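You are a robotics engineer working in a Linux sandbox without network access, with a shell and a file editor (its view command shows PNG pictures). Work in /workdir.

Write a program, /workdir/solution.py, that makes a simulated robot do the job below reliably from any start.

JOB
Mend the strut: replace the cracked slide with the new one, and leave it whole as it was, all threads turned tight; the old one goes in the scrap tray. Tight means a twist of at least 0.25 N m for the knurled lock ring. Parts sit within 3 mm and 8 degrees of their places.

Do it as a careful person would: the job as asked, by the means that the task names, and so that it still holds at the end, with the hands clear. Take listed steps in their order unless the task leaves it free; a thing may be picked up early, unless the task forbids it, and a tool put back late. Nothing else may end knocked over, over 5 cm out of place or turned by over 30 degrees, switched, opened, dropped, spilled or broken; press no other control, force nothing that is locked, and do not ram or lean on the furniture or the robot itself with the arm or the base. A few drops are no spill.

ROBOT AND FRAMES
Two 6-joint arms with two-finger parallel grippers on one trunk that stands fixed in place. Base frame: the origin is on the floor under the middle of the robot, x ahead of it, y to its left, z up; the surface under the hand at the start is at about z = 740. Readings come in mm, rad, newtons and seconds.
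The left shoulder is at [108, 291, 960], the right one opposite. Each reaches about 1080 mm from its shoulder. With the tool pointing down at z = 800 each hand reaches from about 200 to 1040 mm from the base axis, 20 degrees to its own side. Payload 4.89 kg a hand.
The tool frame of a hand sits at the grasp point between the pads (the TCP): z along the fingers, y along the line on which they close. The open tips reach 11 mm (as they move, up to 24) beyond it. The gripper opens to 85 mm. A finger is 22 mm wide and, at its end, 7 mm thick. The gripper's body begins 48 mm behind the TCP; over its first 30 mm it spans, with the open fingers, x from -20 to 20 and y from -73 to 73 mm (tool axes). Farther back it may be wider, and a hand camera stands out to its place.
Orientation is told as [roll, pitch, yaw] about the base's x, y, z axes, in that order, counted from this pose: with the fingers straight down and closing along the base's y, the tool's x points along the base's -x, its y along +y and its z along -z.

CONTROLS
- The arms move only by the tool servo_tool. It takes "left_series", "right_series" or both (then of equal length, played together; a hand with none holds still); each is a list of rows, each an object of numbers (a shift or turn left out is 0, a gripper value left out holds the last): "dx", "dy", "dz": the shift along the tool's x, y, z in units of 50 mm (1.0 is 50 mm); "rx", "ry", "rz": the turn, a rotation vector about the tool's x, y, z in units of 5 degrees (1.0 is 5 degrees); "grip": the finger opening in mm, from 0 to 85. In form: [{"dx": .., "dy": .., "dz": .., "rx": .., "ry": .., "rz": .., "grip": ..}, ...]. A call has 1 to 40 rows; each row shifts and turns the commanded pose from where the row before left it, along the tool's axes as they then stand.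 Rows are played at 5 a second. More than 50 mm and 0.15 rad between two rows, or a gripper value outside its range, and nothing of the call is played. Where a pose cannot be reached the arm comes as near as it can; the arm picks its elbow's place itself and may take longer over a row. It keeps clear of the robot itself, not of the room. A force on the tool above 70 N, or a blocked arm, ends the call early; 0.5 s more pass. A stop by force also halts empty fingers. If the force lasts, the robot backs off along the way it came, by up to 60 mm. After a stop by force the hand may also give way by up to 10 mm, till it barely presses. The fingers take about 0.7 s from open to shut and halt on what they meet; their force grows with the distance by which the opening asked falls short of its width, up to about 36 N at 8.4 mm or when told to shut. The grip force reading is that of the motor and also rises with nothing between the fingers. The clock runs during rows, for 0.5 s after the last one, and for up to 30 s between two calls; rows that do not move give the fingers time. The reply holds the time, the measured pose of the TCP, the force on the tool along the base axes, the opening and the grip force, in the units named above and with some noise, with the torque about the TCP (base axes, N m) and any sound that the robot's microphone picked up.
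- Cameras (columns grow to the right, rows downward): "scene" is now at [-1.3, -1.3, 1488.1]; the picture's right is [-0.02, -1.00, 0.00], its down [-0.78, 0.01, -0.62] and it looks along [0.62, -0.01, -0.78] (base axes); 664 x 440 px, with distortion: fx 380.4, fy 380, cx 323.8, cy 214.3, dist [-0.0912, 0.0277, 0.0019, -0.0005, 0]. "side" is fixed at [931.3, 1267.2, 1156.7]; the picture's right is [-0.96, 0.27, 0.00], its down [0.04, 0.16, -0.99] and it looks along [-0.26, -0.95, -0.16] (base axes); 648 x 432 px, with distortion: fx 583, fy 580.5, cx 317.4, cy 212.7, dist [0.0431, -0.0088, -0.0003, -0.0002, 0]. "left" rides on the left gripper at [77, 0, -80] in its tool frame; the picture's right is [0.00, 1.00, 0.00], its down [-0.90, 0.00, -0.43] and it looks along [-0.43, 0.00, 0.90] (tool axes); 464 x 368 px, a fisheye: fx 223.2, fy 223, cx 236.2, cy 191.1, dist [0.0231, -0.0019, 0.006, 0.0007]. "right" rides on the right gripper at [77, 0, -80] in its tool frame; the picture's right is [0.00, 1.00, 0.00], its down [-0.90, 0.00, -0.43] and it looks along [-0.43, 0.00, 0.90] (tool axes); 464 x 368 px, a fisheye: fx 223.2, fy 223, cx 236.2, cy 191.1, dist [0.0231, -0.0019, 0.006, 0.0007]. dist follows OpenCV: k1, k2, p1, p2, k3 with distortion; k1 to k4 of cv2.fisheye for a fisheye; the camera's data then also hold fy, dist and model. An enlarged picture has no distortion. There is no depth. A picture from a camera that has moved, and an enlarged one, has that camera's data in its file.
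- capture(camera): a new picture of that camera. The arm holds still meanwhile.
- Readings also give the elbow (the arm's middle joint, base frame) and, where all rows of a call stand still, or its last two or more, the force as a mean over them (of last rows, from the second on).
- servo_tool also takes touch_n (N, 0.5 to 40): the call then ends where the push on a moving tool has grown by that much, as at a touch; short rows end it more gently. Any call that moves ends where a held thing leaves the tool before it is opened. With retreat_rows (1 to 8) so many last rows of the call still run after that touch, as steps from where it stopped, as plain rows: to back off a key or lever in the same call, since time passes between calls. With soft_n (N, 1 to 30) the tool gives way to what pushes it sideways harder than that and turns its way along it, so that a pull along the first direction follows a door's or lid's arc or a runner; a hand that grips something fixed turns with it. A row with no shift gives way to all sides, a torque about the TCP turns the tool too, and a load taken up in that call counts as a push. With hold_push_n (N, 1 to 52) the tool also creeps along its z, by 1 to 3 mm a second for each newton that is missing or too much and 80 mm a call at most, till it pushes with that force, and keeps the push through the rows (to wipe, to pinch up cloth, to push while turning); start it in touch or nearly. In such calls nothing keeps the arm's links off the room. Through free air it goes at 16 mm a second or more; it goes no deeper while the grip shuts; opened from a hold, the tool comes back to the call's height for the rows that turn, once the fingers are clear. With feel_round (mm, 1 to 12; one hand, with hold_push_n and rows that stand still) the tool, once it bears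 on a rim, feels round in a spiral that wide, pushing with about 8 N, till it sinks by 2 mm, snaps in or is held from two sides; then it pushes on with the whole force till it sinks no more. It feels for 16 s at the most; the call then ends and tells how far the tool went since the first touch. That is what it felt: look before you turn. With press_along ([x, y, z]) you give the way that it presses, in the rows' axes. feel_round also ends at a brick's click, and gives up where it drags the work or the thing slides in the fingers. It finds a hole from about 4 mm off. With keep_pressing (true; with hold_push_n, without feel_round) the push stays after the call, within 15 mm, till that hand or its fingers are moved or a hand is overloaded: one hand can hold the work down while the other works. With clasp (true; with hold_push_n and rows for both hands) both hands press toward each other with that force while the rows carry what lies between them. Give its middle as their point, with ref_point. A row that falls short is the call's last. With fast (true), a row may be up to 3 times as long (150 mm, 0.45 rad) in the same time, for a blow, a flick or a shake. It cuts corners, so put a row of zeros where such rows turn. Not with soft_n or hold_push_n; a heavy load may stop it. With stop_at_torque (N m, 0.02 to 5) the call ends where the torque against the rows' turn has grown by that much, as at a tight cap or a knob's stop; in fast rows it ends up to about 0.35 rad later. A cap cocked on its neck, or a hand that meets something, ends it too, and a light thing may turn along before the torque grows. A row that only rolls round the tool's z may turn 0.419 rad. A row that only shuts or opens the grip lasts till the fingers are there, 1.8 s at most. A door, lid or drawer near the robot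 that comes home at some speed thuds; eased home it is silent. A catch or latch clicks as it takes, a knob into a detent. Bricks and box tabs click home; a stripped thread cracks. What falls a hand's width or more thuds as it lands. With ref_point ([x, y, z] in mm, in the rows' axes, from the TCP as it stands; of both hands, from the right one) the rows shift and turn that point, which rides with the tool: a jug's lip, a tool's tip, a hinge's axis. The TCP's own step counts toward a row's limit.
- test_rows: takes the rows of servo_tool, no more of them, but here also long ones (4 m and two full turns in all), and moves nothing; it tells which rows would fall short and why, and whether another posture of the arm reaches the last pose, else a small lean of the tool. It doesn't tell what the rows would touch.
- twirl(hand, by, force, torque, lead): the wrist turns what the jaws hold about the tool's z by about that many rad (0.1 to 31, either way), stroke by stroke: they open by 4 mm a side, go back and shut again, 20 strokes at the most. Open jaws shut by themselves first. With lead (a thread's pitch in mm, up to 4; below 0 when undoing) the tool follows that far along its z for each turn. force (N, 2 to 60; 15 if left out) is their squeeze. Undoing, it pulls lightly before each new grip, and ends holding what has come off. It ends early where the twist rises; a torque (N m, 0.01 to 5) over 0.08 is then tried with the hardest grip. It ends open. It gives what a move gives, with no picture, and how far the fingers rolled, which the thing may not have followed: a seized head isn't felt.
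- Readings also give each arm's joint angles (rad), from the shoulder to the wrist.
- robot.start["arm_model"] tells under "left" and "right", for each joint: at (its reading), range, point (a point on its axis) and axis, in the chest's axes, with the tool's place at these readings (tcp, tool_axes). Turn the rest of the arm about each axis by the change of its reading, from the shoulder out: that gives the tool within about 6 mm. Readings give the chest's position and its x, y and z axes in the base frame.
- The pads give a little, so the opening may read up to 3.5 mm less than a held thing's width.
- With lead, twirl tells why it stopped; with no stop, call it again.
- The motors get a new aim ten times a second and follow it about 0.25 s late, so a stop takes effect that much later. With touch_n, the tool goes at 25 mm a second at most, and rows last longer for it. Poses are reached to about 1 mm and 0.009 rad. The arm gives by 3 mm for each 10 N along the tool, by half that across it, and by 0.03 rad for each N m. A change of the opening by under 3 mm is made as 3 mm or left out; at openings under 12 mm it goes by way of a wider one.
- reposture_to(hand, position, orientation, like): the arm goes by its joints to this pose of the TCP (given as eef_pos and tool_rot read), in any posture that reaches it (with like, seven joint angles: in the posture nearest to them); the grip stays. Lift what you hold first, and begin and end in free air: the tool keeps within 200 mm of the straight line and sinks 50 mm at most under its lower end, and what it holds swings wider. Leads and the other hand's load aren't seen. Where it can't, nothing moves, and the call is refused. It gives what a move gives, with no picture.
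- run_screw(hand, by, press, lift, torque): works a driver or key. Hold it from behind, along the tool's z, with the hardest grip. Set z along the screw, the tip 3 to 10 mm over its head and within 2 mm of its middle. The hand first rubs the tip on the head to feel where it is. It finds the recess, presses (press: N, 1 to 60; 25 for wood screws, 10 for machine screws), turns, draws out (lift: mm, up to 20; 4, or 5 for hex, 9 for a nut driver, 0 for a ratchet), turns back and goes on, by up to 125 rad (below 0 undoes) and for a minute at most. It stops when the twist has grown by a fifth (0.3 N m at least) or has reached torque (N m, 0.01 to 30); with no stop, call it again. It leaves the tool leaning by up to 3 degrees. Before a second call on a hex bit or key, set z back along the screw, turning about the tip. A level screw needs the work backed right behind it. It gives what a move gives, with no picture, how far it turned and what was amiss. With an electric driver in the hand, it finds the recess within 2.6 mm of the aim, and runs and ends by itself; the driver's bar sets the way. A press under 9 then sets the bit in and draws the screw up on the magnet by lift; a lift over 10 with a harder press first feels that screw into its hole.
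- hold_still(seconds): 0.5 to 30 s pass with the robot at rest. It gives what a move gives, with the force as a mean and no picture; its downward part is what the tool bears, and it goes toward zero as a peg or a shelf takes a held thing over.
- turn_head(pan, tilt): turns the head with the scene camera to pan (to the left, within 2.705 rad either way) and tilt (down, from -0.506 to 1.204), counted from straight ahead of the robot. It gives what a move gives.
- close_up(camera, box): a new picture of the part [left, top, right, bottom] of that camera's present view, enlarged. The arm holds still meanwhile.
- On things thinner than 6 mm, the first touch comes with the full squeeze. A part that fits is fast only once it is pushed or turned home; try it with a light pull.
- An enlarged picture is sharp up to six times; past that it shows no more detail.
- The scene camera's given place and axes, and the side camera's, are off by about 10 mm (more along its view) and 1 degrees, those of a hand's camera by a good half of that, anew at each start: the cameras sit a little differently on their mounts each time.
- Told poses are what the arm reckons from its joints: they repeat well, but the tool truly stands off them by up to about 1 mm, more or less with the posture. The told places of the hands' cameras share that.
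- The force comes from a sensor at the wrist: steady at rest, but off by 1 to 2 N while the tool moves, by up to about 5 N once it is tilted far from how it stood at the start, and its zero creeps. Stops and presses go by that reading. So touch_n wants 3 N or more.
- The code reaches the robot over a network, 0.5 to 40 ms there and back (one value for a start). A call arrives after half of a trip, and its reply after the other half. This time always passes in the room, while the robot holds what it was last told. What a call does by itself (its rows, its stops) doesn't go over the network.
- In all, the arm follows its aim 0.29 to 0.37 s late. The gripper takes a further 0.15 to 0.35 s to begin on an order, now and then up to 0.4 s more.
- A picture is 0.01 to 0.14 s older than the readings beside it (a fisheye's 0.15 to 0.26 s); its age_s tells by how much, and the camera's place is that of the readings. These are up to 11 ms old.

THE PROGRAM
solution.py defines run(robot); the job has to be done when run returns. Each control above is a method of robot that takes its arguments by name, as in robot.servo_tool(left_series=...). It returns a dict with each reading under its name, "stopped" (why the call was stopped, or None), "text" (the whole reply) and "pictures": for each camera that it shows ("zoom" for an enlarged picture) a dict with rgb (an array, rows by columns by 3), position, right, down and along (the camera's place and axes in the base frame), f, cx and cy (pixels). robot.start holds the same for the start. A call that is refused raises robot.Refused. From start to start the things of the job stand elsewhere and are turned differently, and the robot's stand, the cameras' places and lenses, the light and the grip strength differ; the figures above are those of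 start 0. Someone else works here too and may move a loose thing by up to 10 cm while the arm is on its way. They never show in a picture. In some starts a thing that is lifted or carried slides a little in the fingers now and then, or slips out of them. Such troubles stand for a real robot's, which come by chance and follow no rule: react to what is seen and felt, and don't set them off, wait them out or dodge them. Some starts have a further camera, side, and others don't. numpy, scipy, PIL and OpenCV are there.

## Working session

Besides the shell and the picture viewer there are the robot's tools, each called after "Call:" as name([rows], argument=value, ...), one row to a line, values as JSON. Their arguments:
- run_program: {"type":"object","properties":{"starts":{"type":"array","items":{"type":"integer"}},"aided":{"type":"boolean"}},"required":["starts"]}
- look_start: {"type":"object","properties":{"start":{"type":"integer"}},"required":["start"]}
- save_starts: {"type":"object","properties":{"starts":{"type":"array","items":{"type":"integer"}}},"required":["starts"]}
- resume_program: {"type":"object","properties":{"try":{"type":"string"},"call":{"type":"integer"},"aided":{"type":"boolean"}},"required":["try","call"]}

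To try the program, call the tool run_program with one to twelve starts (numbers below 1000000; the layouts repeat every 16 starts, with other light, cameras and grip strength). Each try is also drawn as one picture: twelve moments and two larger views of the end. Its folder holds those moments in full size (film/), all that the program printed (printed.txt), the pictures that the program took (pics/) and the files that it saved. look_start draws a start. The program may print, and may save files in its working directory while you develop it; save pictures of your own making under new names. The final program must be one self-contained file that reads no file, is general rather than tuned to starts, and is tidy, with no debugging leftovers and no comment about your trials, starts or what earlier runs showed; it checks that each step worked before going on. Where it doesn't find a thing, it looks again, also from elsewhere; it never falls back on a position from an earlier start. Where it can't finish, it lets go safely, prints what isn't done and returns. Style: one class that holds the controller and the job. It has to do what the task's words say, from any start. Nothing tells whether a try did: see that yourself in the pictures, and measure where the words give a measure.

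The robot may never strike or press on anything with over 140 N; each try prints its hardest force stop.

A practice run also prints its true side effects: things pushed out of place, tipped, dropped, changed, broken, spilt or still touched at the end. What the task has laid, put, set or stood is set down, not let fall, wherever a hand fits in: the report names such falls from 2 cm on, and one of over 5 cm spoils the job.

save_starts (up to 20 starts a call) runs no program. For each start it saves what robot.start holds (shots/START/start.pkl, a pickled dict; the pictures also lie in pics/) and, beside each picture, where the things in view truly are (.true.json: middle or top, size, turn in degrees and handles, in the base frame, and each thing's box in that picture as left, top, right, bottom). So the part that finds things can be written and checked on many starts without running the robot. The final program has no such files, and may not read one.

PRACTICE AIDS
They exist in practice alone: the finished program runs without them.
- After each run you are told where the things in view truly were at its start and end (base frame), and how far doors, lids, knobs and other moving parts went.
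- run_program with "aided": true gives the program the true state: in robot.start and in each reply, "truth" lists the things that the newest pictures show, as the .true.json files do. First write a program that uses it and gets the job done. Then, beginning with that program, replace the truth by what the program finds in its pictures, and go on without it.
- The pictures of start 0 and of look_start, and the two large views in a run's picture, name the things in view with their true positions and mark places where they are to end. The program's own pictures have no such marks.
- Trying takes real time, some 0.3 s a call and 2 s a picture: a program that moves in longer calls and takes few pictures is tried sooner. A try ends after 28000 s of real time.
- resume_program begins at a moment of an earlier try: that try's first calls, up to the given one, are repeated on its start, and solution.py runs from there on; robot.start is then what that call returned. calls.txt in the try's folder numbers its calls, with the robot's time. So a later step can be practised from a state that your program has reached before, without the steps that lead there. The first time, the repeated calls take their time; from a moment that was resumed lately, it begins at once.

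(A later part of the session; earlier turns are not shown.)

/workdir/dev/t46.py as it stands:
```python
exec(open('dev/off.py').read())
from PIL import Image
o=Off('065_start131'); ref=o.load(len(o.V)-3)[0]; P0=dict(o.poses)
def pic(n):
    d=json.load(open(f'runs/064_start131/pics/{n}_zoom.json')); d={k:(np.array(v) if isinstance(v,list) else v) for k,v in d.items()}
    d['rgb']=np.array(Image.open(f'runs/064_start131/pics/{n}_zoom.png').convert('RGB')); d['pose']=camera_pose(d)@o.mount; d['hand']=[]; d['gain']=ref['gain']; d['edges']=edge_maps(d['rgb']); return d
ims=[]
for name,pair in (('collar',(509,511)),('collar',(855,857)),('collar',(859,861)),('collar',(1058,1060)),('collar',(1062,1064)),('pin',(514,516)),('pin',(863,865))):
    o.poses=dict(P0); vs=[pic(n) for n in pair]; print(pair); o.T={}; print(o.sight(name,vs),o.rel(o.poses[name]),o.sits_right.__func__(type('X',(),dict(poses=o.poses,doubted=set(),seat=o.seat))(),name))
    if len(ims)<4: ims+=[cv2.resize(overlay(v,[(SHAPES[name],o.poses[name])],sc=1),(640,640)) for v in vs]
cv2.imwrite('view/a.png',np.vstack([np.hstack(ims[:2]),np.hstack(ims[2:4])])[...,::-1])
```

```bash
cd /workdir && cat src/f_parts.py
```

```text
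    # ------------------------------------------------------------ finding parts

    def middle(self, name):
        return apply(self.poses[name], PARTS[name].middle)

    def on_post(self, name):
        offset = apply(inv(self.strut), self.poses[name][:3, 3])
        return name not in ("tube", "pin") and norm(offset[:2]) < 4 and offset[2] > 45

    def on_strut(self, name):
        return name in self.poses and (self.on_post(name) or norm((self.poses[name] - self.seat(name))[:3, 3]) < 24)

    def under_tube(self, name):
        """Whether a loose part lies where the fitted tube would keep the fingers from it."""
        if name == "tube" or name not in self.poses or self.on_strut(name):
            return False
        u, v, _ = dots(SHAPES[name], inv(self.strut) @ self.poses[name]).T
        return any((abs(u - 120) < 95) & (abs(v) < 24))

    def match(self, name, views, guesses, shifts, anchor, axes, spread, slack=1.5):
        """The best (score, pose) of a part near the shifted guesses. spread counts along the axes, at the anchor."""
        body, others = SHAPES[name], self.things(name)
        colour = None if name == "tube" else PARTS[name].colour
        if self.held not in (None, name):
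            others.append((SHAPES[self.held], self.tool() @ self.hold))
        rough, fine = [], []
        for guess in guesses:
            scores = edge_scores(views, body, guess, others, shifts, slack, colour)
            rough.append((scores.max(), frame(shifts[scores.argmax()]) @ guess))
        for _, pose in sorted(rough, key=lambda item: -item[0])[:3]:
            pivot = (frame(yaw=yaw_of(pose)) if axes is None else axes).copy()
            pivot[:3, 3] = apply(pose, anchor)
            pose, _ = refine(views, body, pose, others, spread, pivot, slack)
            fine.append((edge_scores(views, body, pose, others, STILL, 0.4, colour)[0], pose))
        return best(fine)

    def match_on_post(self, name, views, pose, yaws, rises):
        """The best (score, pose) of a part on the post: so much higher than the pose, or right on its seat."""
        spread = np.array([0.3, 0.3, 2, 0.004, 0.004, 0 if name in ROUND else 0.1])
        guesses = [pose @ frame(yaw=yaw) for yaw in ([0] if name in ROUND else yaws)]
        score, pose = self.match(name, views, guesses, np.outer(rises, UP), (0, 0, 0), None, spread, 1)
        guesses = [frame(UP * (self.seat(name) - guess)[2, 3]) @ guess for guess in [pose, *guesses]]
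        seated = self.match(name, views, guesses, STILL, (0, 0, 0), None, spread * [1, 1, 0.1, 1, 1, 1], 1)
        rise = (pose - self.seat(name))[2, 3]
        doubt = 0.08 if rise < 3.5 or name not in UNFAST else 0
        return best([seated, (score * (rise > -3.5) - doubt, pose)])

    def match_seated(self, name, views):
        """The (score, pose) of the tube or the pin within the play that it has in its place."""
        guesses = [self.seat(name), self.seat(name) @ (SAG if name == "pin" else PERCH)]
        return self.match(name, views, guesses, STILL, (0, 0, 0), None, [0.6, 0.6, 0.4, 0.02, 0.005, 0.01], 1)

    def match_loose(self, name, views, pose, yaws, reach, tilt=0.015, ground=np.eye(4)):
        """The best (score, pose) of a part that lies within that reach of the pose, turned by one of the yaws."""
        middle, yaws = PARTS[name].middle, [0] if name in ROUND and pose[:3, 2] @ ground[:3, 2] > 0.9 else yaws
        guesses = [turned(pose, apply(pose, middle), ground[:3, 2], yaw) for yaw in yaws]
        shifts = plane_grid((0, 0, 0), reach, max(1.5, reach / 10)).reshape(-1, 3) @ ground[:3, :3].T
        spread = [3, 3, 40 * tilt, tilt, tilt, 0 if len(guesses) == 1 and name in ROUND else 0.1]
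        score, pose = self.match(name, views, guesses, shifts, middle, None, spread, max(1.5, reach / 12))
        score *= 0.5 if lowest(SHAPES[name], pose) < self.strut[2, 3] - 3.5 else 1
        if name == "new slide" and abs(pose[2, 2]) > 0.9:
            return score, which_way_up(views, pose, self.things(name, "stand", "tray"))
        raised = pose[2, 3] > self.strut[2, 3] + 40
        if name != "tube" or raised and score > SURE:
            return score, pose
        shifts = box((-1.5, 0, 1.5), np.arange(-20, 20.5), range(-8, 21, 2) if raised else [0])
        spread = [2, 2, 0.5 + raised, 0.1, 0.005 + 0.05 * raised, 0.03]
        return best([(score - 0.05, pose), self.match_roll(views, pose, shifts, spread)])

    def match_roll(self, views, pose, shifts, spread):
        """The best (score, pose) of the tube, however it has rolled. The shifts count along it, across it and up."""
        guesses = [pose @ frame(roll=roll) for roll in range(-90, 90, 8)]
        guesses = [guess if guess[2, 2] > 0 else guess @ frame(roll=180) for guess in guesses]
        return self.match("tube", views, guesses, apply(frame(yaw=yaw_of(pose)), shifts), (20, 0, 0), None, spread, 0.8)

    def sight(self, name, views):
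        """Measures a part where it is thought to be. Returns whether it was there, up to the last picture."""
        pose, step = self.poses[name], 400 / PARTS[name].size
        if self.on_post(name):
            pose = frame(self.at(0, 0, 0) * [1, 1, 0] + UP * pose[2, 3], yaw_of(pose))
            score, pose = self.match_on_post(name, views, pose, np.arange(-4, 5) * step, np.arange(-6, 6.5))
        else:
            score, pose = self.match_loose(name, views, pose, np.arange(-3, 4) * step, 12)
            if self.on_strut(name):
                score, pose = best([self.match_seated(name, views), (score - 0.06, pose)])
        last = edge_scores(views[-1:], SHAPES[name], pose, self.things(name), STILL, 0.4)[0]
        there = score > FOUND and last > 0.6 * score
        if there:
            self.poses[name] = pose
        return there

    def close_look(self, name):
        focus, size = close_range(name)
        return self.zoom(apply(self.poses[name], focus), size + 15)

    def close_views(self, point, size, turns=(0, -90, 90, 180)):
        """Two enlarged pictures of a place, from different sides."""
        views = []
        for turn in turns:
            view = self.look_at(point, 130 + 0.7 * size, self.heading() + turn, size) if len(views) < 2 else None
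            views += [view] if view else []
        return views

    def hunt(self, name, near, views=()):
        """Finds a part, first in the views. One that looks the same when turned is taken to have turned the least."""
        before, match = self.poses.pop(name, self.seat(name)), (FOUND + 0.05, None)
        for other in chain(self.search_mat(name, views, near, []), self.search(name, near)):
            match = best([match, other])
            if match[0] > SURE:
                break
        if match[1] is None:
            raise RuntimeError(f"the {name} can't be found")
        alike = [match[1] @ frame(yaw=yaw) for yaw in range(0, 360, SYMMETRY.get(name, 360))]
        self.poses[name] = max(alike, key=lambda pose: pose[:3, 0] @ before[:3, 0])

    def search(self, name, near):
        """Yields (score, pose) of what may be the part: round a place, on the strut, and all over the mat."""
        tried = []
        if norm((near - self.seat(name)[:3, 3])[:2]) < 60:
            yield from self.search_seat(name)
        for spots in ([near], [self.at(u, 30, 0) for u in (-200, 100, 400)]):
            views = [self.look_at(np.r_[spot[:2], BENCH], 400, self.heading() + turn)
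                     for spot, turn in product(spots, (0, -90))]
            yield from self.search_mat(name, [view for view in views if view], near, tried)
        yield from self.search_seat(name)

    def search_seat(self, name):
        """Yields the best (score, pose) of the part in or over its place on the strut, if it can be there."""
        seat, part = self.seat(name), PARTS[name]
        if all(self.on_strut(other) for other in self.below(name)):
            views = self.close_views(apply(seat, part.middle) + 10 * UP, part.size + 40)
            if name in LENGTHWISE:
                score, pose = best(self.match_loose(name, views, frame(rise * UP) @ seat, [0], 20, 0.05)
                                   for rise in (0, 8, 16))
                yield best([self.match_seated(name, views), (score - 0.06, pose)])
            else:
                yield self.match_on_post(name, views, seat, range(0, 360, 6), np.arange(-2, 30))

    def blobs(self, name, views, near):
        """Poses of the unexplained patches on the bench that may be the part, the likeliest first."""
        part, grid = PARTS[name], apply(self.strut, plane_grid((0, 0, 12), MAP, CELL))
        known = [(UPRIGHTS, self.strut), *self.things("stand", "tray")]
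        board = within(SHAPES["stand"], self.strut, grid, 6)
        ground, wood, colour = (colour_at(views, kind, grid, known) for kind in ("ground", "wood", part.colour))
        strange, colour, found = seen_mean(1 - np.maximum(ground, board * wood)), seen_mean(colour), []
        for doubt, mask in enumerate([strange > 0.6, strange > 0.3, colour > 0.5]):
            for rim in patches(mask * self.bench):
                (col, row), sides, angle = cv2.minAreaRect(rim)
                if CELL * min(sides) > 7 and 0.22 < CELL * max(sides) / part.size < 1.15:
                    yaw = self.heading() - angle + 90 * (sides[0] > sides[1])
                    pose = frame(grid[round(row), round(col)] - 12 * UP, yaw)
                    share = colour[cv2.fillPoly(np.zeros_like(self.bench), [rim], 1) > 0].mean()
                    found.append((min(share, 0.3) - doubt / 10 - norm((pose[:3, 3] - near)[:2]) / 1000, pose))
        return [pose for _, pose in sorted(found, key=lambda item: -item[0])]

    def bars(self, views, centre, reach, cell, yaws, ends):
        """Poses of the pale bars on the bench that may be the tube with its ends so high, the likeliest first."""
        known, found = self.things("stand", "tray"), []
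        for low, high in ends:
            lean = frame(UP * (low + high) / 2, pitch=np.degrees(np.arcsin((high - low) / 200)))
            pattern = [(colour, apply(lean, [*spots.mean(0), 0])[2], spots * [lean[0, 0], 1]) for colour, spots in BAR]
            far = reach if high == 12 else min(reach, 120)
            found += [(score, pose @ lean) for score, pose in
                      sweep(views, pattern, np.r_[centre[:2], BENCH], far, yaws, cell, 1 + far // 100, known)
                      if self.on_map(self.bench, apply(pose, box((-20, 20), [0], [0])))]
        return [pose for score, pose in sorted(found, key=lambda item: -item[0]) if score > 0.45]

    def search_mat(self, name, views, near, tried):
        """Looks closely at up to four untried spots in the views, and yields the part's (score, pose) at each."""
        if not views:
            return
        spots = (self.bars(views, self.at(110, 0, 0), 450, 4, range(0, 360, 3), [(12, 12), (12, 68), (80, 80)])
                 if name == "tube" else self.blobs(name, views, near))
        for spot in islice((spot for spot in spots if all(norm(spot[:3, 3] - other) > 20 for other in tried)), 4):
            tried.append(spot[:3, 3])
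            yield self.match_bar(spot) if name == "tube" else self.match_lying(name, spot)

    def match_bar(self, spot):
        """The best (score, pose) of the tube near the spot, from two sides that tell how high its ends are."""
        turns = sorted((90, -90), key=lambda turn: (inv(self.strut) @ spot @ frame(yaw=turn))[1, 0])
        looks = (self.look_at(spot[:3, 3], 300, yaw_of(spot) + turn, 300, pitch)
                 for turn, pitch in product(turns, (-25, 20)))
        views, matches = list(islice(filter(None, looks), 2)), [(0, None)]
        yaws = (yaw_of(spot) + np.add.outer((0, 180), np.arange(-10, 11, 2))).ravel()
        for ends in ([(12, 12)], [*product((12, 24), range(24, 90, 10))], [*product((40, 54, 68, 90), (68, 80, 90))]):
            for bar in self.bars(views, spot[:3, 3], 44, 2, yaws, ends)[:1] if views else ():
                matches += [self.match_tube(views, bar @ frame(yaw=yaw) @ frame((-94, 0, 0)), 21) for yaw in (0, 180)]
        return best(matches)

    def match_tube(self, views, pose, reach):
        """The best (score, pose) of the tube near the pose, shifted along itself by up to that reach."""
        middle = PARTS["tube"].middle
        guesses = [turned(pose, apply(pose, middle), UP, yaw) for yaw in (-3, -1.5, 0, 1.5, 3)]
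        shifts = box(np.arange(-reach, reach + 1, 1.5), np.arange(-9, 10, 1.5), (-4, 0, 4))
        score, pose = self.match("tube", views, guesses, apply(frame(yaw=yaw_of(pose)), shifts), middle, None,
                                 [3, 3, 2, 0.04, 0.04, 0.1])
        shifts = box((-3, -1.5, 0, 1.5, 3), np.arange(-6, 6.5), (-2, 0, 2))
        return best([(score - 0.05, pose), self.match_roll(views, pose, shifts, [2, 2, 1, 0.1, 0.02, 0.03])])

    def match_lying(self, name, spot):
        """The best (score, pose) of a part that lies near the spot in any way."""
        part, spot = PARTS[name], frame(self.floor_at(spot[:3, 3]) * UP) @ spot
        views, yaws = self.close_views(spot[:3, 3] + 15 * UP, part.size + 50), np.arange(0, 180, 600 / part.size)
        grounds = [(spot, 0.04), *product(self.slopes(spot), [0.12])]
        matches = [self.match_loose(name, views, ground @ frame(yaw=yaw) @ resting(name, rest), yaws, 21, tilt, ground)
                   for (ground, tilt), rest, yaw in product(grounds, part.rests, (0, 180))]
        matches = [(score if self.possible(name, pose) else score / 3, pose) for score, pose in matches]
        return max(matches, key=lambda match: match[0] + 0.04 * match[1][2, 2])

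    def possible(self, name, pose):
        """Whether a part can lie so: on the bench, and not inside another thing."""
        points = dots(SHAPES[name], pose)
        return self.on_map(self.bench, [points.mean(0)]) and all(gap(points, *it) > -4 for it in self.things(name))

    def slopes(self, spot):
        """Yields the frames of the planes in which a part near the spot may lean on the edge of the strut's board."""
        board, point = SHAPES["stand"].solids[0].corners, apply(inv(self.strut), spot[:3, 3]) * [1, 1, 0]
        for yaw, slope in product((0, 90, 180, 270), (28, 15)):
            outward = frame(yaw=yaw)[:3, 0]
            beyond = point @ outward - max(board @ outward)
            if abs(beyond) < 25 and within(SHAPES["stand"], self.strut, spot[:3, 3], 25):
                edge = point - beyond * outward + board[:, 2].max() * UP
                yield self.strut @ frame(edge, yaw, slope) @ frame((beyond, 0, 0))

    def floor_at(self, point):
        """How high above the mat a thing rests there."""
        return max(SHAPES[name].solids[0].corners[:, 2].max() * within(SHAPES[name], self.poses[name], point)
                   for name in ("stand", "tray") if name in self.poses)

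    def below(self, name):
        """The parts that have to be on the strut before this one."""
        slide = "old slide" if self.on_strut("old slide") else "new slide"
< truncated lines 234-249 >
... rolls]
        kept, pose = self.match(name, views, guesses, STILL, anchor, axes, spread, 1)
        guesses = [turned(pose, pinched, tool[:3, 1], pitch) for pitch in range(-30, 31, 5)]
        shifts = box(np.arange(-18, 19, 1.5), [0], np.arange(-27, 22, 1.5)) @ tool[:3, :3].T
        slid, other = self.match(name, views, guesses, shifts, anchor, axes, np.maximum(spread, [3, 0, 3, 0, 0.1, 0]))
        if max(kept, slid) < FOUND:
            raise RuntimeError(f"the {name} is not seen where it should be in the hand")
        hold = inv(tool) @ (other if slid > kept + (0.04 if name == "tube" else 0.07) else pose)
        if name == "pin":
            hold = hold @ frame(pitch=np.degrees(untwist(inv(hold) @ self.hold)[4]))
        elif name != "tube":
            hold[1, 3] -= apply(hold, anchor)[1]
        self.hold = hold
        return views

    # ------------------------------------------------------------ taking and setting down

    def approachable(self, name, tool, width):
        return (lowest(gripper(round(width)), tool) > self.strut[2, 3] + 0.3
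                and all(self.clear(frame(rise * UP) @ tool, width + GAPE, 0.5, [name]) for rise in (0, 20, 40, HOVER)))

    def ranked(self, options, *poses):
        """The grasps that come from above at all these poses, those that suit them best first."""
        def cost(item):
            k, grasp = item
            return (k / len(options) + sum(np.hypot(lean / 40, slant / 10) for lean, slant in tilts[k])
                    + max(tilts[k][-1][0] - LEAN, 0) / 40 + sum(grasp is other for other in self.blocked))

        tilts = [[(angle_between(tool[:3, 2], -UP), abs(angle_between(tool[:3, 1], UP) - 90))
                  for tool in (pose @ grasp.pose for pose in poses)] for grasp in options]
        usable = [(k, grasp) for k, grasp in enumerate(options) if all(lean < LEAN + 27 for lean, _ in tilts[k])]
        return [grasp for _, grasp in sorted(usable, key=cost)]

    def grasp_for(self, name, *poses):
        """A grasp for fitting the part that suits it at all these poses; or None."""
        for grasp in self.ranked(PARTS[name].fitting, poses[-1]):
            if all(self.approachable(name, pose @ grasp.pose, grasp.width) for pose in poses):
                return grasp
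        return None

    def fitting_poses(self, name):
        """The poses that decide in which grasp a part can be fitted."""
        before = [entry(self.seat("new slide"), -8, 0, skew) for skew in (SKEW, -SKEW) if name == "tube"]
        return [*before, self.seat(name)]

    def free_spots(self, name, rest):
        """Yields poses on the bare mat from which the part and all others can be taken again, the handiest first."""
        def cost(option):
            place, yaw = option
            return norm(place - spot) + abs(yaw) / 2.5 + 2 * max(place[1] - 160, 0)

        part, lying = PARTS[name], resting(name, rest)
        spot, onward = np.r_[part.spot, 0], part.fitting
        if rest != part.rests[0]:
            onward = self.ranked(part.loose, lying, resting(name, part.rests[0]))[:12] or part.loose
        obstacles = [(body, pose, 16) for body, pose in self.things(name)]
        for other in MENDED:
            if other != name and other in self.poses and not self.on_strut(other):
                grasp = self.grasp_for(other, self.poses[other], *self.fitting_poses(other))
                obstacles.append((gripper(round(grasp.width + GAPE)), self.poses[other] @ grasp.pose, 8) if grasp
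                                 else (SHAPES[other], self.poses[other], 35))
        for place, yaw in sorted(product(plane_grid(spot, 440, 20).reshape(-1, 3), around(45)), key=cost):
            pose = self.strut @ frame(place, yaw) @ lying
            points = dots(SHAPES[name], pose, 60)
            if (self.on_map(self.room, points) >= 20
                    and all(gap(points, body, where) > margin for body, where, margin in obstacles)
                    and any(self.approachable(name, pose @ grasp.pose, grasp.width) for grasp in onward)):
                yield pose

    def take(self, name, grasp):
        """Takes the part and lifts it clear. Returns False if a last look shows that the grasp won't do."""
        part, planned = PARTS[name], self.poses[name]
        hover = frame(HOVER * UP) @ planned @ grasp.pose
        self.blocked.append(grasp)  # until it has proved good
        self.grip(min(grasp.width + GAPE, 85))
        self.travel(self.beside(hover))
        views = [self.close_look(name)]
        self.travel(hover)
        views.append(self.close_look(name))
        if not self.sight(name, views):
            self.hunt(name, apply(planned, part.middle))
        change = untwist(inv(planned) @ self.poses[name])
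        tool = self.poses[name] @ grasp.pose
        if norm(change[:3]) > 8 or norm(change[3:]) > 0.45:
            self.blocked.pop()
            return False
        if not self.approachable(name, tool, grasp.width):
            return False
        self.force_zero = self.read("ft_force")
        self.go(frame(35 * UP) @ tool, 15, rest=0)
        if self.ease(tool, 6, 5) > 2:
            raise RuntimeError(f"something is in the way at the {name}")
        self.play([])
        self.hold = inv(self.tool()) @ self.poses[name]
        self.grip(0)
        if not -4 < self.width() - grasp.width < 2.5:
            raise RuntimeError(f"the fingers have missed the {name}")
        self.blocked.pop()
        self.held, self.held_width = name, self.width()
        self.hold[1, 3] -= (self.hold @ grasp.pose)[1, 3]
        if self.on_strut(name):
            self.draw_off(name)
        else:
            self.shift(40 * UP, 10, rest=1)
        self.check_grip()
        return True

    def beside(self, tool):
        options = [frame(rise * UP) @ tool @ frame((0, y, 0)) for rise in (15, 60) for y in (-60, 60)]
        return next((pose for pose in options if self.clear(pose, self.width(), 12)), tool)

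    def stage(self, tool):
        """Where a part that the hand holds over the post gets down to the mat by the shortest way; or None."""
        height = lowest(SHAPES[self.held], tool @ self.hold) - self.strut[2, 3]
        for reach, yaw in product((65, 85, 105), BEARINGS) if height > 120 else ():
            aside = (self.strut @ frame(yaw=yaw))[:3, 0] * reach
            column = [frame(aside - drop * UP) @ tool for drop in np.linspace(height - 42, 0, 8)]
            if all(self.clear(pose, self.width(), 7, load=(SHAPES[self.held], self.hold)) for pose in column):
                return column[0]
        return None

    def bring(self, pose):
        """Carries the held part to a pose, keeping it low, and looks how it sits in the hand. Returns the picture."""
        goal = pose @ inv(self.hold)
        stages = [self.stage(self.aim), self.stage(goal)] if norm((goal - self.aim)[:2, 3]) > 80 else []
        for stop in [*[stage for stage in stages if stage is not None], goal]:
            self.travel(stop)
            self.check_grip()
        views = self.look_in_hand()
        self.force_zero = self.read("ft_force")
        return views

    def lower(self, pose, force=3):
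        """Lowers the held part till it rests. Returns how far above the pose that is."""
        tool = pose @ inv(self.hold)
        if self.ease(frame(6 * UP) @ tool, 2 * force, 5) < 2:
            self.ease(frame(-4 * UP) @ tool, force, 1)
        return self.tool()[2, 3] - tool[2, 3]

    def release(self):
        """Lets go of the part and draws back. The tube first comes to rest between the barely opened fingers."""
        if self.held:
            self.poses[self.held] = self.tool() @ self.hold
        name, self.held, width = self.held, None, self.width()
        if name == "tube":
            self.play([], grip=width + 4, rest=5)
        self.grip(min(width + GAPE, 85))
        self.shift(HOVER * UP, 15)

    def set_down(self, goals):
        """Sets the held part down at the first of the poses that suits the hand and proves to be free."""
        name, taken = self.held, []

        def tool_for(goal):
            tool = placing(name, goal, self.hold, self.width())
            return tool if self.approachable(name, tool, self.width()) else None

        for goal in goals:
            if len(taken) == 4:
                break
            for slack in (3, 8):
                if any(norm((goal - other)[:3, 3]) < 50 for other in taken) or tool_for(goal) is None:
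                    break
                self.bring(frame(35 * UP) @ tool_for(goal) @ self.hold)
                tool = tool_for(goal)
                if tool is not None:
                    self.go(frame(30 * UP) @ tool, 10, rest=1)
                    if self.lower(tool @ self.hold) < slack:
                        self.release()
                        if name != "tube":
                            self.poses[name] = goal
                        return
                    self.go(frame(40 * UP) @ tool, 10)
            else:
                taken.append(goal)
        raise RuntimeError(f"there is no place to set the {name} down")

    def park(self):
        self.set_down(self.free_spots(self.held, PARTS[self.held].rests[0]))

    def drawing(self, name, tools, width, by):
        """Yields those of the poses from which the hand has room to draw a part that far over the mat."""
        swept = np.vstack([dots(SHAPES[name], frame(by * share + 2 * UP) @ self.poses[name]) for share in (0.5, 1)])
        shifts = (0 * UP, by, by / 2, 35 * UP, by + 35 * UP)
        for tool in tools if all(gap(swept, *thing) > 0 for thing in self.things(name)) else ():
            if all(self.clear(frame(shift) @ tool, width, 1.5, [name]) for shift in shifts):
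                yield tool

    def roll_tube(self, way):
        """Rolls the tube a little to its left (1) or right (-1) under the shut fingertips. Returns whether it could."""
        pose, press = self.poses["tube"], {"hold_push_n": 6}
        across = frame(yaw=yaw_of(pose))[:3, 1] * 13 * way
        tools = [frame(apply(pose, (x, 0, 0)) + (top + finger_reach(0)) * UP - across / 3, yaw_of(pose) + yaw) @ DOWN
                 for x, top in ((70, 11), (33, 13.8), (110, 11)) for yaw in (90, -90, 0, 180)]
        tool = next(self.drawing("tube", tools, 0, across), None)
        if tool is None:
            return False
        self.grip(0)
        self.travel(frame(20 * UP) @ tool)
        self.force_zero = self.read("ft_force")
        self.ease(frame(-8 * UP) @ tool, 3, 1.5)
        self.play([], rest=3, **press)
        self.shift(across, 1.2, **press)
        self.shift(30 * UP, 3)
        self.grip(50)
        self.poses["tube"] = frame(across / 2) @ pose @ frame(roll=-30 * way)
        self.review(["tube"])
        return True

    def tow(self, name, width):
        """Pinches a part in any way, from that opening, and draws it to where it can be taken, or at least nearer.

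        Returns False if it can't.
        """
        pose = self.poses[name]
        points = apply(pose, PARTS[name].middle * box((0, 1, 2.1), [1], [1]))
        outward, handy = bearing(points[1] - self.shoulder()), bearing(self.at(*PARTS[name].spot, 0) - points[1])
        leans = (31, 39, 23, 35, 43, 27, 47, 51, 55, 0, -25)
        tips = product((0, 15, -15), (0, 6), np.unique(points, axis=0), leans, around(9)[:21], (0, 180))
        tools = (frame(point + rise * UP, outward + yaw, -lean) @ frame((0, 0, finger_reach(30)), half + slant) @ DOWN
                 for slant, rise, point, lean, yaw, half in tips)
        tools = [tool for tool in tools
                 if self.clear(tool, 20, 1.5, [name]) and gap(dots(SHAPES[name], pose), gripper(width), tool) > 2]
        ways = [frame(yaw=handy + turn)[:3, 0] * far for far in (60, 25) for turn in around(20)[:11]]
        self.grip(width)
        for by in sorted(ways, key=lambda by: not any(self.loose_grasps(name, frame(by) @ pose))):
            for tool in islice(self.drawing(name, tools, width, by), 8):
                poses = self.route(frame(35 * UP) @ tool)
                if poses is not None and not self.play(poses):
                    self.force_zero = self.read("ft_force")
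                    if self.ease(tool, 5, 3) < 3:
                        self.grip(0)
                        self.ease(frame(by + UP) @ tool, 8, 3)
                        self.poses[name] = frame((self.tool() - tool)[:3, 3] * [1, 1, 0]) @ pose
                        self.grip(width)
                    self.shift(35 * UP, 5)
                    self.review([name])
                    return True
        return False

    def loose_grasps(self, name, pose, *later):
        """Yields the grasps in which the fingers get at a part, those that also suit the later poses first."""
        for grasp in self.ranked(PARTS[name].loose, pose, *later):
            tool = pose @ grasp.pose
            if (self.approachable(name, tool, grasp.width) and bites(name, grasp)
                    and gap(dots(SHAPES[name], pose), gripper(round(grasp.width + GAPE)), tool) > 2):
                yield grasp

    def move(self, name, rests=()):
        """Takes a part in any grasp and sets it down on a free spot, in these rests or else as upright as may be.

        Returns False if the fingers can't get at it.
        """
        part, pose = PARTS[name], self.poses[name]
        present = np.argmax([resting(name, rest)[2, :3] @ pose[2, :3] for rest in part.rests])
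        for rest in rests or part.rests[:present + 1]:
            spots = list(islice(self.free_spots(name, rest), 80))
            for grasp in self.loose_grasps(name, pose, *[resting(name, rest)] * (name != "tube")):
                tools = (placing(name, spot, inv(grasp.pose), grasp.width) for spot in spots)
                if any(self.approachable(name, tool, grasp.width) for tool in tools):
                    if self.take(name, grasp):
                        self.set_down(spots)
                    return True
        return False

    def rearrange(self, name):
        """Does something about a part that lies awkwardly: rolls it, moves it or a neighbour, or tows it."""
        pose = self.poses[name]
        rolls = name == "tube" and self.middle(name)[2] < self.strut[2, 3] + 17
        if rolls and abs(pose[2, 1]) > 0.4 and self.roll_tube(np.sign(pose[2, 1] * pose[2, 2])) or self.move(name):
            return
        if rolls and (self.roll_tube(1) or self.roll_tube(-1)):
            return
        gaps = {other: gap(dots(SHAPES[name], pose), SHAPES[other], self.poses[other])
                for other in PARTS if other in self.poses and other != name and not self.on_strut(other)}
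        if any(self.move(other) for other in sorted(gaps, key=gaps.get) if gaps[other] < 30):
            return
        if self.on_strut(name) or not any(self.tow(name, width) for width in (72, 48, 28)):
            self.review([name])
            raise RuntimeError(f"the {name} lies where the fingers can't take it")
```

```bash
cd /workdir && cat src/g_job.py src/h_run.py
```

```text
    # ------------------------------------------------------------ the ring's thread

    def stroke_range(self):
        """The yaws between which the hand can turn over the post, the clockwise end first."""
        def free(yaw):
            return self.clear(self.over_ring(yaw), 50, 2, ["ring", "collar"])

        yaws = bearing(self.at(0, 0, 0) - self.shoulder()) + np.arange(-130, 131, 10)
        runs = [list(run) for usable, run in groupby(yaws, free) if usable]
        longest = max(runs, key=len, default=[])
        if len(longest) < 4:
            raise RuntimeError("the hand has no room to turn the ring")
        return longest[0], longest[-1]

    def over_ring(self, yaw, rise=0):
        return frame(self.at(0, 0, 147 + rise), yaw) @ DOWN

    def regrip_ring(self, yaw, rise=0):
        """Lets go of the ring and takes it again at that yaw."""
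        self.held = None
        self.grip(50)
        self.spin(self.over_ring(yaw, rise), 0.4)
        self.force_zero = self.read("ft_force")
        self.grip(0)
        if abs(self.width() - 38) > 4:
            raise RuntimeError("the fingers have missed the ring")

    def unscrew(self):
        """Turns the ring until it comes off its thread at a light pull."""
        low, high = self.stroke_range()
        rise, lead = self.rise("ring") if self.rise("ring") > 2 else 0, PITCH * (high - low) / 360
        for _ in range(int(8 * 360 / (high - low))):
            self.regrip_ring(low)
            gain = min(lead, max(THREAD - rise, 0))
            self.spin(self.over_ring(high, gain), 0.3)
            rise += gain
            if gain < lead:
                if self.ease(self.eased_off(self.over_ring(high, gain + 10), UP), 11, 1.5) < 4:
                    self.held, self.held_width, self.threaded = "ring", self.width(), False
                    self.hold = inv(self.over_ring(0, gain)) @ frame(self.at(*SEATS["ring"]) + rise * UP)
                    self.feed(14 * UP, (12, 20), 5, 3)
                    self.spin(self.over_ring(np.clip(self.heading(), low, high), gain + 24), 0.3)
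                    self.poses["ring"] = self.tool() @ self.hold
                    return
                self.go(self.over_ring(high, gain))
        raise RuntimeError("the ring does not come off its thread")

    def tighten(self):
        """Runs the ring down its thread and turns it tight."""
        low, high = self.stroke_range()
        rise, lead = self.rise("ring"), PITCH * (high - low) / 360
        self.grip(50)
        self.travel(self.over_ring(high, HOVER))
        self.go(self.over_ring(high, rise), 10)
        self.threaded = True
        for stroke in range(int(8 * 360 / (high - low))):
            self.regrip_ring(high, rise)
            rise = max(rise - lead, 0)
            self.go(self.over_ring(high, rise - 0.5), rest=0)
            if self.spin(self.over_ring(low, rise - 0.5), 0.25 if rise > 1.5 else 0.12, stop_at_torque=0.12):
                if self.twist_home((low + high) / 2 + 7 * (stroke % 4)):
                    self.release()
                    self.poses["ring"] = self.seat("ring")
                    self.fast.add("ring")
                    return
        raise RuntimeError("the ring does not get tight")

    def twist_home(self, yaw):
        """Turns the ring on with the hardest grip. Returns whether the twist rose to what makes it tight."""
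        self.regrip_ring(yaw)
        self.reading = self.robot.twirl(hand=self.hand, by=0.6, force=60, torque=TIGHT, lead=PITCH)
        self.use(self.hand)
        return "rose to the torque" in str(self.reading["stopped"])

    def rise(self, name):
        return self.poses[name][2, 3] - self.seat(name)[2, 3]

    def upside_down(self):
        """Whether the ring has slid past its thread without being turned; it takes the thread one way up only."""
        return not self.threaded and self.on_strut("ring") and self.rise("ring") < THREAD / 2

    def turn_over(self):
        """Lays the ring on its rim, so that it goes back on the post the other way up."""
        if not self.move("ring", PARTS["ring"].rests[1:]):
            raise RuntimeError("there is no room to turn the ring over")
        if not self.on_strut("ring"):
            self.poses["ring"] = turned(self.poses["ring"], self.middle("ring"), UP, 180)

    # ------------------------------------------------------------ taking apart

    def draw_off(self, name):
        """Draws the held part clear of the strut."""
        self.fast.discard(name)
        self.doubted.discard(name)
        if name == "ring" and self.rise(name) < THREAD + 3 and not self.upside_down():
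            self.unscrew()
        if name == "cap":
            self.shift(12 * UP, 2, rest=1)
        clear = {"pin": (0, 32, 0), "tube": (0, 0, 40)}.get(name, (0, 0, POST_TOP + 18 - SEATS[name][2]))
        by = apply(self.seat(name), clear) - (self.tool() @ self.hold)[:3, 3]
        way = self.strut[:3, 1] if name == "pin" else UP
        if by @ way > 3 and not self.feed(way * (by @ way), (12, 20, 30, 40), 5, 3):
            raise RuntimeError(f"the {name} is stuck")
        self.check_grip()

    def fetch(self, name, *goals):
        """Takes the part from wherever it is, in a grasp that also suits the goals."""
        if name not in self.poses:
            self.hunt(name, self.at(0, 0, 0))
        for _ in range(12):
            grasp = self.grasp_for(name, self.poses[name], *goals) if self.poses[name][2, 2] > 0.9 else None
            if grasp is None:
                self.rearrange(name)
            elif self.take(name, grasp):
                return
        raise RuntimeError(f"the {name} can't be brought into a good grasp")

    def remove(self, name):
        self.fetch(name)
        self.park()

    def sight_tray(self):
        """Measures the tray from above; where it isn't seen, looks along the whole mat."""
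        spots = [self.poses["tray"][:3, 3]] if "tray" in self.poses else []
        for spot in [*spots, *[self.at(u, 30, 0) for u in (-250, 100, 400)]]:
            view = self.look_at(spot, 330, self.heading() - 90) or self.look_at(spot, 330, self.heading())
            if view and self.find_furniture("tray", [view]):
                return
        raise RuntimeError("the scrap tray can't be found")

    def in_tray(self, name):
        if name not in self.poses or "tray" not in self.poses:
            return False
        return all(abs(apply(inv(self.poses["tray"]), self.middle(name))) < [60, 45, 32])

    def scrap(self, name):
        """Sets the old slide down in the scrap tray."""
        self.sight_tray()
        if not self.in_tray(name):
            self.fetch(name)
            lying = resting(name, PARTS[name].rests[0])
            self.set_down([frame(apply(self.poses["tray"], (x, 0, 4)), self.heading() + yaw) @ lying
                           for x in (0, -15, 15) for yaw in around(30)])
            self.sight_tray()
            self.review([name])
        if not self.in_tray(name):
            raise RuntimeError("the old slide is not in the tray")

    # ------------------------------------------------------------ putting together

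    def require_clear(self, name, pose):
        if not self.approachable(name, pose @ inv(self.hold), self.width()):
            raise RuntimeError(f"the {name} has slid too far in the fingers")

    def slip_on(self, name):
        """Slips the held part over the post and down to its seat."""
        seat = frame(UP * UNFAST.get(name, 0)) @ self.seat(name)
        over = frame(UP * (self.at(0, 0, POST_TOP) - seat[:3, 3])[2]) @ seat
        for _ in range(3):
            self.bring(frame(20 * UP) @ over)
            self.require_clear(name, seat)
            self.go(frame(5 * UP) @ over @ inv(self.hold), 5, rest=1)
            if self.feed(-15 * UP, (7, 7) if name == "new slide" else (8, 13, 18), 1.5, 3):
                home = (seat @ inv(self.hold))[2, 3]
                if self.feed(UP * min(home + 6 - self.aim[2, 3], -1), (6, 8, 8, 10), 5, 3):
                    self.feed(UP * (home - 4 - self.aim[2, 3]), (3, 5, 8), 1, 6)
                    return self.release()
            self.poses[name] = over @ frame((0, 0, 10))
            self.draw_off(name)
        raise RuntimeError(f"the {name} does not go down the post")

    def press_cap(self):
        """Presses on the cap with the shut fingertips, ever harder till it snaps home."""
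        top = self.seat("cap") @ frame((0, 0, 54 + finger_reach(0)))
        tools = [top @ frame(yaw=yaw) @ DOWN for yaw in around(30)]
        tool = next((tool for tool in tools if self.clear(tool, 0, 2, ["cap"])), tools[0])
        self.travel(frame(30 * UP) @ tool)
        self.grip(0)
        self.force_zero = self.read("ft_force")
        self.ease(tool, 4, 2)
        for force in (15, 22, 30, 40, 51):
            if "cap" not in self.fast and self.tool()[2, 3] > tool[2, 3] - 6:
                self.play([], rest=5, hold_push_n=force)
        self.shift(UP * (tool[2, 3] + 40 - self.aim[2, 3]), 5)
        self.grip(44)

    def sight_fork(self, views, play):
        """The slide's pose as it shows in the same picture as the part that has to go into its fork."""
        pose = frame(self.at(*SEATS["new slide"]), yaw_of(self.poses["new slide"]) if play else self.heading())
        pose[:2, 3] = self.poses["new slide"][:2, 3]
        guesses = [pose @ frame(yaw=yaw) for yaw in range(-play, play + 1, 2)]
        score, seen = self.match("new slide", views, guesses, box((-1, 0, 1), (-1, 0, 1), [0]), (0, 0, 0), None,
                                 [0.3, 0.5, 0.2, 0.002, 0.002, 0.02 if play else 0.002], 0.7)
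        self.poses["new slide"] = seen if score > FOUND else pose
        return self.poses["new slide"]

    def hook_tongue(self, error):
        """Brings a corner of the tongue into the slot and against one cheek, so that the slide swings along with it."""
        fork = self.poses["new slide"]
        side = -1 if (inv(self.strut) @ fork)[1, 0] > 0.05 else 1
        views = self.bring(entry(fork, -8, -5 * side, SKEW * side))
        self.require_clear("tube", self.seat("tube"))
        fork = self.sight_fork(views, 12)
        outside, inside = (entry(fork, depth, side * (0.6 * depth + error), SKEW * side) @ inv(self.hold)
                           for depth in (-4, 2.5))
        self.go(outside, 2)
        if self.ease(inside, 4, 0.7) < 2:
            self.poses["new slide"] = fork = fork @ frame(yaw=side * (4 + 1.3 * error))
            self.go(entry(fork, 4) @ inv(self.hold), 2, turn=0.03, rest=1)
            if self.ease(entry(fork, 26) @ inv(self.hold), 4, 1.5) < 4:
                return True
        self.go(entry(fork, -8) @ inv(self.hold), 3, turn=0.05, rest=1)
        return False

    def lay_tube(self):
        """Slides the tube's tongue into the fork from its open end, and then lowers the tube into the cradle."""
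        for error in (0, 0, 1, -1, 0, 2, -2):
            if self.hook_tongue(error):
                seat = frame(self.poses["new slide"][:3, 3], self.heading()) @ frame((30, 0, 16))
                short = seat @ frame((-2.2, 0, 0))
                self.go(frame(14 * UP) @ short @ inv(self.hold), 1, turn=0.015, rest=1)
                self.poses["new slide"] = seat @ frame((-30, 0, -16))
                height = self.lower(short)
                if height < 8:
                    self.go(short @ frame((1.6, 0, height + 0.5)) @ inv(self.hold), 1, rest=1)
                    return self.release()
                self.shift(30 * UP, 4, rest=1)
        raise RuntimeError("the tube does not go into the fork")

    def push_pin(self):
        """Pushes the pin through the fork and the tongue, up to its flange."""
        for u, z, yaw in ((0, 0, 0), (0, 0, 0), (0, 0.9, -1.5), (0, -0.9, 1.5), (0.9, 0, -1.5), (-0.9, 0, 1.5)):
            views = self.bring(self.seat("pin") @ frame((0, 32, 0)))
            self.require_clear("pin", self.seat("pin"))
            fork = inv(self.strut) @ self.sight_fork(views, 0)
            hole = self.strut @ frame(fork[:3, 3] * [1, 0, 1] + [30 + u, 0, 16 + z], yaw)
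            goal, way = hole @ frame((0, -1.6, 0)) @ inv(self.hold), -hole[:3, 1]
            self.go(frame(-29 * way) @ goal, 3)
            if self.feed(29 * way, (7, 10, 10, 10), 1.5, 3):
                return self.release()
            self.go(frame(-34 * way) @ goal, 4, rest=1)
        self.doubted.add("tube")
        raise RuntimeError("the pin does not go through its holes")

    def inspect(self, name):
        """Looks at a part that has just been let go, and at both ends of the tube."""
        views, beside = [self.close_look(name)], self.beside(self.aim)
        if name == "tube":
            views += filter(None, [self.look_at(self.at(215, 0, 68), 220, self.heading() - 90, 90, -22)])
        self.travel(beside)
        views.append(self.close_look(name))
        if not self.sight(name, views):
            self.hunt(name, self.middle(name))

    def sits_right(self, name, rise=0):
        if name not in self.poses or name in self.doubted:
            return False
        offset = inv(self.seat(name)) @ self.poses[name]
        axis = {"pin": 1, "spacer": 2, "ring": 2}.get(name, 0)
        turn = angle_between(offset[:3, axis], np.eye(3)[axis])
        turn = min(turn, 180 - turn) if name == "cap" else turn
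        return norm(offset[:3, 3] - rise * UP) < 2.6 and turn < {"pin": 6, "tube": 2}.get(name, 4)

    def install(self, name):
        """Puts the part in its place on the strut, makes it fast and checks that it sits right."""
        rises = [0] if name in self.fast else np.arange(UNFAST.get(name, 0) + 1)
        if not any(self.sits_right(name, rise) for rise in rises):
            self.fetch(name, *self.fitting_poses(name))
            if name == "tube":
                self.lay_tube()
            elif name == "pin":
                self.push_pin()
            else:
                self.slip_on(name)
            self.inspect(name)
        if name == "ring" and self.upside_down():
            return self.turn_over()
        if name in UNFAST and name not in self.fast and any(self.sits_right(name, rise) for rise in rises):
            if name == "ring":
                self.tighten()
            else:
                self.press_cap()
            self.inspect(name)
        if not self.done(name):
            raise RuntimeError(f"the {name} does not sit right")

    def done(self, name):
        if name == "old slide":
            return self.in_tray(name)
        return self.sits_right(name) and (name in self.fast or name not in UNFAST)

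    # ------------------------------------------------------------ the job

    def recover(self):
        """After a step has failed: leaves the hand empty and above the work, and finds what it held."""
        name, self.held = self.held, None
        self.play([], grip=0 if name else None)
        if name and self.width() > self.held_width - 5:
            self.held, self.poses[name] = name, self.tool() @ self.hold
            if self.on_strut(name):
                self.draw_off(name)
            return self.park()
        place = self.tool()[:3, 3]
        self.grip(min(max(self.width() + GAPE, 40), 85))
        self.shift(np.clip(self.at(0, 0, 230)[2] - place[2], 0, HOVER) * UP, 15)
        if name:
            self.hunt(name, place)

    def next_step(self):
        """The next (action, part), by how things are known to stand; None once all is done."""
        wrong = self.left_undone()
        if not wrong:
            return None
        name = wrong[0]
        if name == "old slide" and name in self.poses and not self.on_strut(name):
            return self.scrap, name
        under = [other for other in wrong if self.under_tube(other)]
        over = STACK[1:] if under or "slide" in name else STACK[STACK.index(name) + 1:]
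        over = under + [other for other in over if self.on_strut(other)]
        if over:
            return self.remove, over[-1]
        return self.scrap if name == "old slide" else self.install, name

    def attempt(self, action, name):
        """Does a step, and recovers from what goes wrong in it."""
        for step in (lambda: action(name), self.recover, self.recover, self.let_go):
            try:
                return step()
            except (RuntimeError, self.robot.Refused) as trouble:
                print(f"{name}: {trouble}")
        raise RuntimeError(f"no way to go on with the {name}")

    def review(self, names):
        """Measures once more the parts that later steps may have shifted."""
        for name in names:
            if not self.sight(name, self.close_views(self.middle(name), PARTS[name].size + 20)):
                self.hunt(name, self.middle(name))

    def work(self):
        self.find_strut()
        views = self.survey()
        self.hunt("new slide", self.at(300, 0, 0), views)
        self.mend()

    def mend(self):
        """Works step by step until all is done, and still is so at a last look."""
        tries = Counter()
        while step := self.next_step():
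            tries[step] += 1
            if tries[step] > 8:
                raise RuntimeError(f"too many tries with the {step[1]}")
            self.attempt(*step)
            if not self.next_step():
                self.review(("collar", "pin", "old slide"))

    def let_go(self):
        """Puts down by feel what the hand may still hold, on a free spot if it gets there, and lifts the hand clear."""
        name = self.held
        if name:
            spots = islice(self.free_spots(name, PARTS[name].rests[0]), 20)
            routes = (self.route(frame(45 * UP) @ placing(name, spot, self.hold, self.width())) for spot in spots)
            poses = next(filter(None, routes), [])
            self.held = None
            self.poses.pop(name, None)
            self.play(poses)
            self.force_zero = self.read("ft_force")
            self.ease(frame(UP * (BENCH - self.aim[2, 3])) @ self.aim, 4, 2)
        self.release()

    def left_undone(self):
        return [name for name in ["old slide", *MENDED] if self.strut is None or not self.done(name)]


def run(robot):
    mender = Mender(robot)
    try:
        mender.work()
        print("The strut is mended, and the old slide is in the scrap tray.")
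    except Exception as trouble:
        print(f"Stopped: {trouble}. Not in place: {', '.join(mender.left_undone())}.")
        with suppress(RuntimeError, robot.Refused):
            mender.let_go()
```

```bash
cd /workdir && cmp solution.py dev/baseline_064.py && echo same; cat dev/t47.py; echo ------; cat dev/t48.py; echo -----; cat dev/off.py
```

```text
same
exec(open('dev/t46.py').read().split('ims=[]')[0])
Off.match_on_post=Mender.match_on_post; Off.sight=Mender.sight; o.doubted=set()
rng=np.random.default_rng(1); M0=o.mount.copy(); S0=o.strut.copy()
for pair in ((509,511),(855,857),(1058,1060)):
    V=[pic(n) for n in pair]; out=[]
    for k in range(16):
        dm=twist(rng.normal(0,1,6)*[.3,.3,.5,.001,.001,.001]); ds=frame(rng.normal(0,1,3)*[.4,.4,.4]); o.strut=ds@S0
        o.poses={n:ds@p for n,p in P0.items()}; o.poses['collar']=o.poses['collar']@frame(yaw=rng.normal(0,1.5))
        vs=[dict(v,pose=v['pose']@dm) for v in V]; r=o.sight('collar',vs)
        out.append('ok' if r and o.sits_right('collar') else ('gone' if not r else o.rel(o.poses['collar'])))
    print(pair,out)
------
# replay of all looks at collar/cap/ring/spacer: old vs new, and the score of the lug / eye
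import sys
exec(open('dev/off.py').read())
from multiprocessing import Pool
Off.match_on_post=Mender.match_on_post; Off.sight=Mender.sight; Off.match_loose=Mender.match_loose
MK={'collar':shape(BODIES['collar'][2]),'cap':shape(BODIES['cap'][2])}
def mark(o,name,vs,P): return edge_scores(vs,MK[name],P,[(SHAPES[name],P),*o.things(name)],STILL,0.5)[0]
def job(run):
    o=Off(run); out=[]; rng=np.random.default_rng(0)
    for name in ('collar','cap'):
        def on(v):
            t=v['truth'].get(TN[name]); P=v['poses'].get(name)
            if P is None or not t or v.get('model') or v['held']: return False
            px=project(v,apply(inv(camera_pose(v)@v['mount']),apply(P,PARTS[name].middle)))/np.array(v['rgb'].shape[1::-1])
            return all(abs(px-0.5)<0.04) and norm(apply(P,PARTS[name].middle)-t['centre'])<22
        i=0
        while i<len(o.V)-1:
            if on(o.V[i]) and on(o.V[i+1]) and o.V[i]['tag']:
                vs=o.load(i,i+1); P0=o.poses[name]; row=[]
                for dy in (0,rng.choice([-1,1])*rng.uniform(30,90 if name=='cap' else 180)):
                    o.poses[name]=P0@frame(yaw=dy); r=o.sight(name,vs); P=o.poses[name]; t=o.T[TN[name]]
                    e=(yaw_of(P)-t['yaw'])%360-180; e=(e+90)%180-90 if name=='cap' else e
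                    if r and P[2,2]>0.9: out.append((name,run,i,o.on_post(name),round(e),round(mark(o,name,vs,P),2),round(apply(P,(0,0,7 if name=='collar' else 27))[2]-t['centre'][2],1)))
                i+=1
            i+=1
    return out
if __name__=='__main__':
    R=sum(Pool(2).map(job,sys.argv[1:]),[]); pickle.dump(R,open('/tmp/marks.pkl','wb'))
    for name in MK:
        for post in (True,False):
            good=sorted(r[5] for r in R if r[0]==name and r[3]==post and abs(r[4])<=4); bad=sorted(r[5] for r in R if r[0]==name and r[3]==post and abs(r[4])>4)
            print(name,'post' if post else 'mat','right',len(good),[float(x) for x in good[:8]],np.median(good),'| wrong',len(bad),[float(x) for x in bad[-10:]])
    print([r for r in R if abs(r[4])<=4 and abs(r[6])>2])
-----
import sys,glob,pickle,json
exec(''.join(open(f).read() for f in sorted(glob.glob('/workdir/src/*.py')))+open('/workdir/dev/dev.py').read())
src=open('/workdir/dev/vt.py').read(); exec(src[src.index('def overlay'):src.index("exec(open('/workdir/src/c_models")])
class Off(Dev):
    def __init__(s,run):
        f=open(f'/workdir/runs/{run}/views.pkl','rb'); s.V=[]; s.views=[]; s.blocked=[]
        while f.peek(1):
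            x=pickle.load(f); s.V+=x if isinstance(x,list) else [x]
    def load(s,*idx):
        vs=[]
        for i in idx:
            p=s.V[i]; v=dict(p); v['pose']=camera_pose(p)@p['mount']; v['edges']=edge_maps(p['rgb']); v['hand']=[(gripper(round(p['width'])),p['tool'])]; vs.append(v)
        s.poses=dict(p['poses']); s.strut=p['strut']; s.held=p['held']; s.hold=p['hold'].copy(); s.T=p['truth']; s.tool=lambda:p['tool']; s.width=lambda:p['width']; s.zoom=lambda *a:vs[-1]
        s.mount=p['mount']
        return vs
    def find(s,tag,held=None): return [i for i,v in enumerate(s.V) if tag in v['tag'] and (held is None or bool(v['held'])==held)]
    def draw(s,v,sc=1,box=None,edges=False):
        th=[(SHAPES[n],P) for n,P in s.poses.items() if n!=s.held and n!='leaflet']
        if s.held: th.append((SHAPES[s.held],s.tool()@s.hold))
        im=overlay(v,th,sc=sc,edges=edges)
        return im if box is None else im[int(box[1]*sc):int(box[3]*sc),int(box[0]*sc):int(box[2]*sc)]
```

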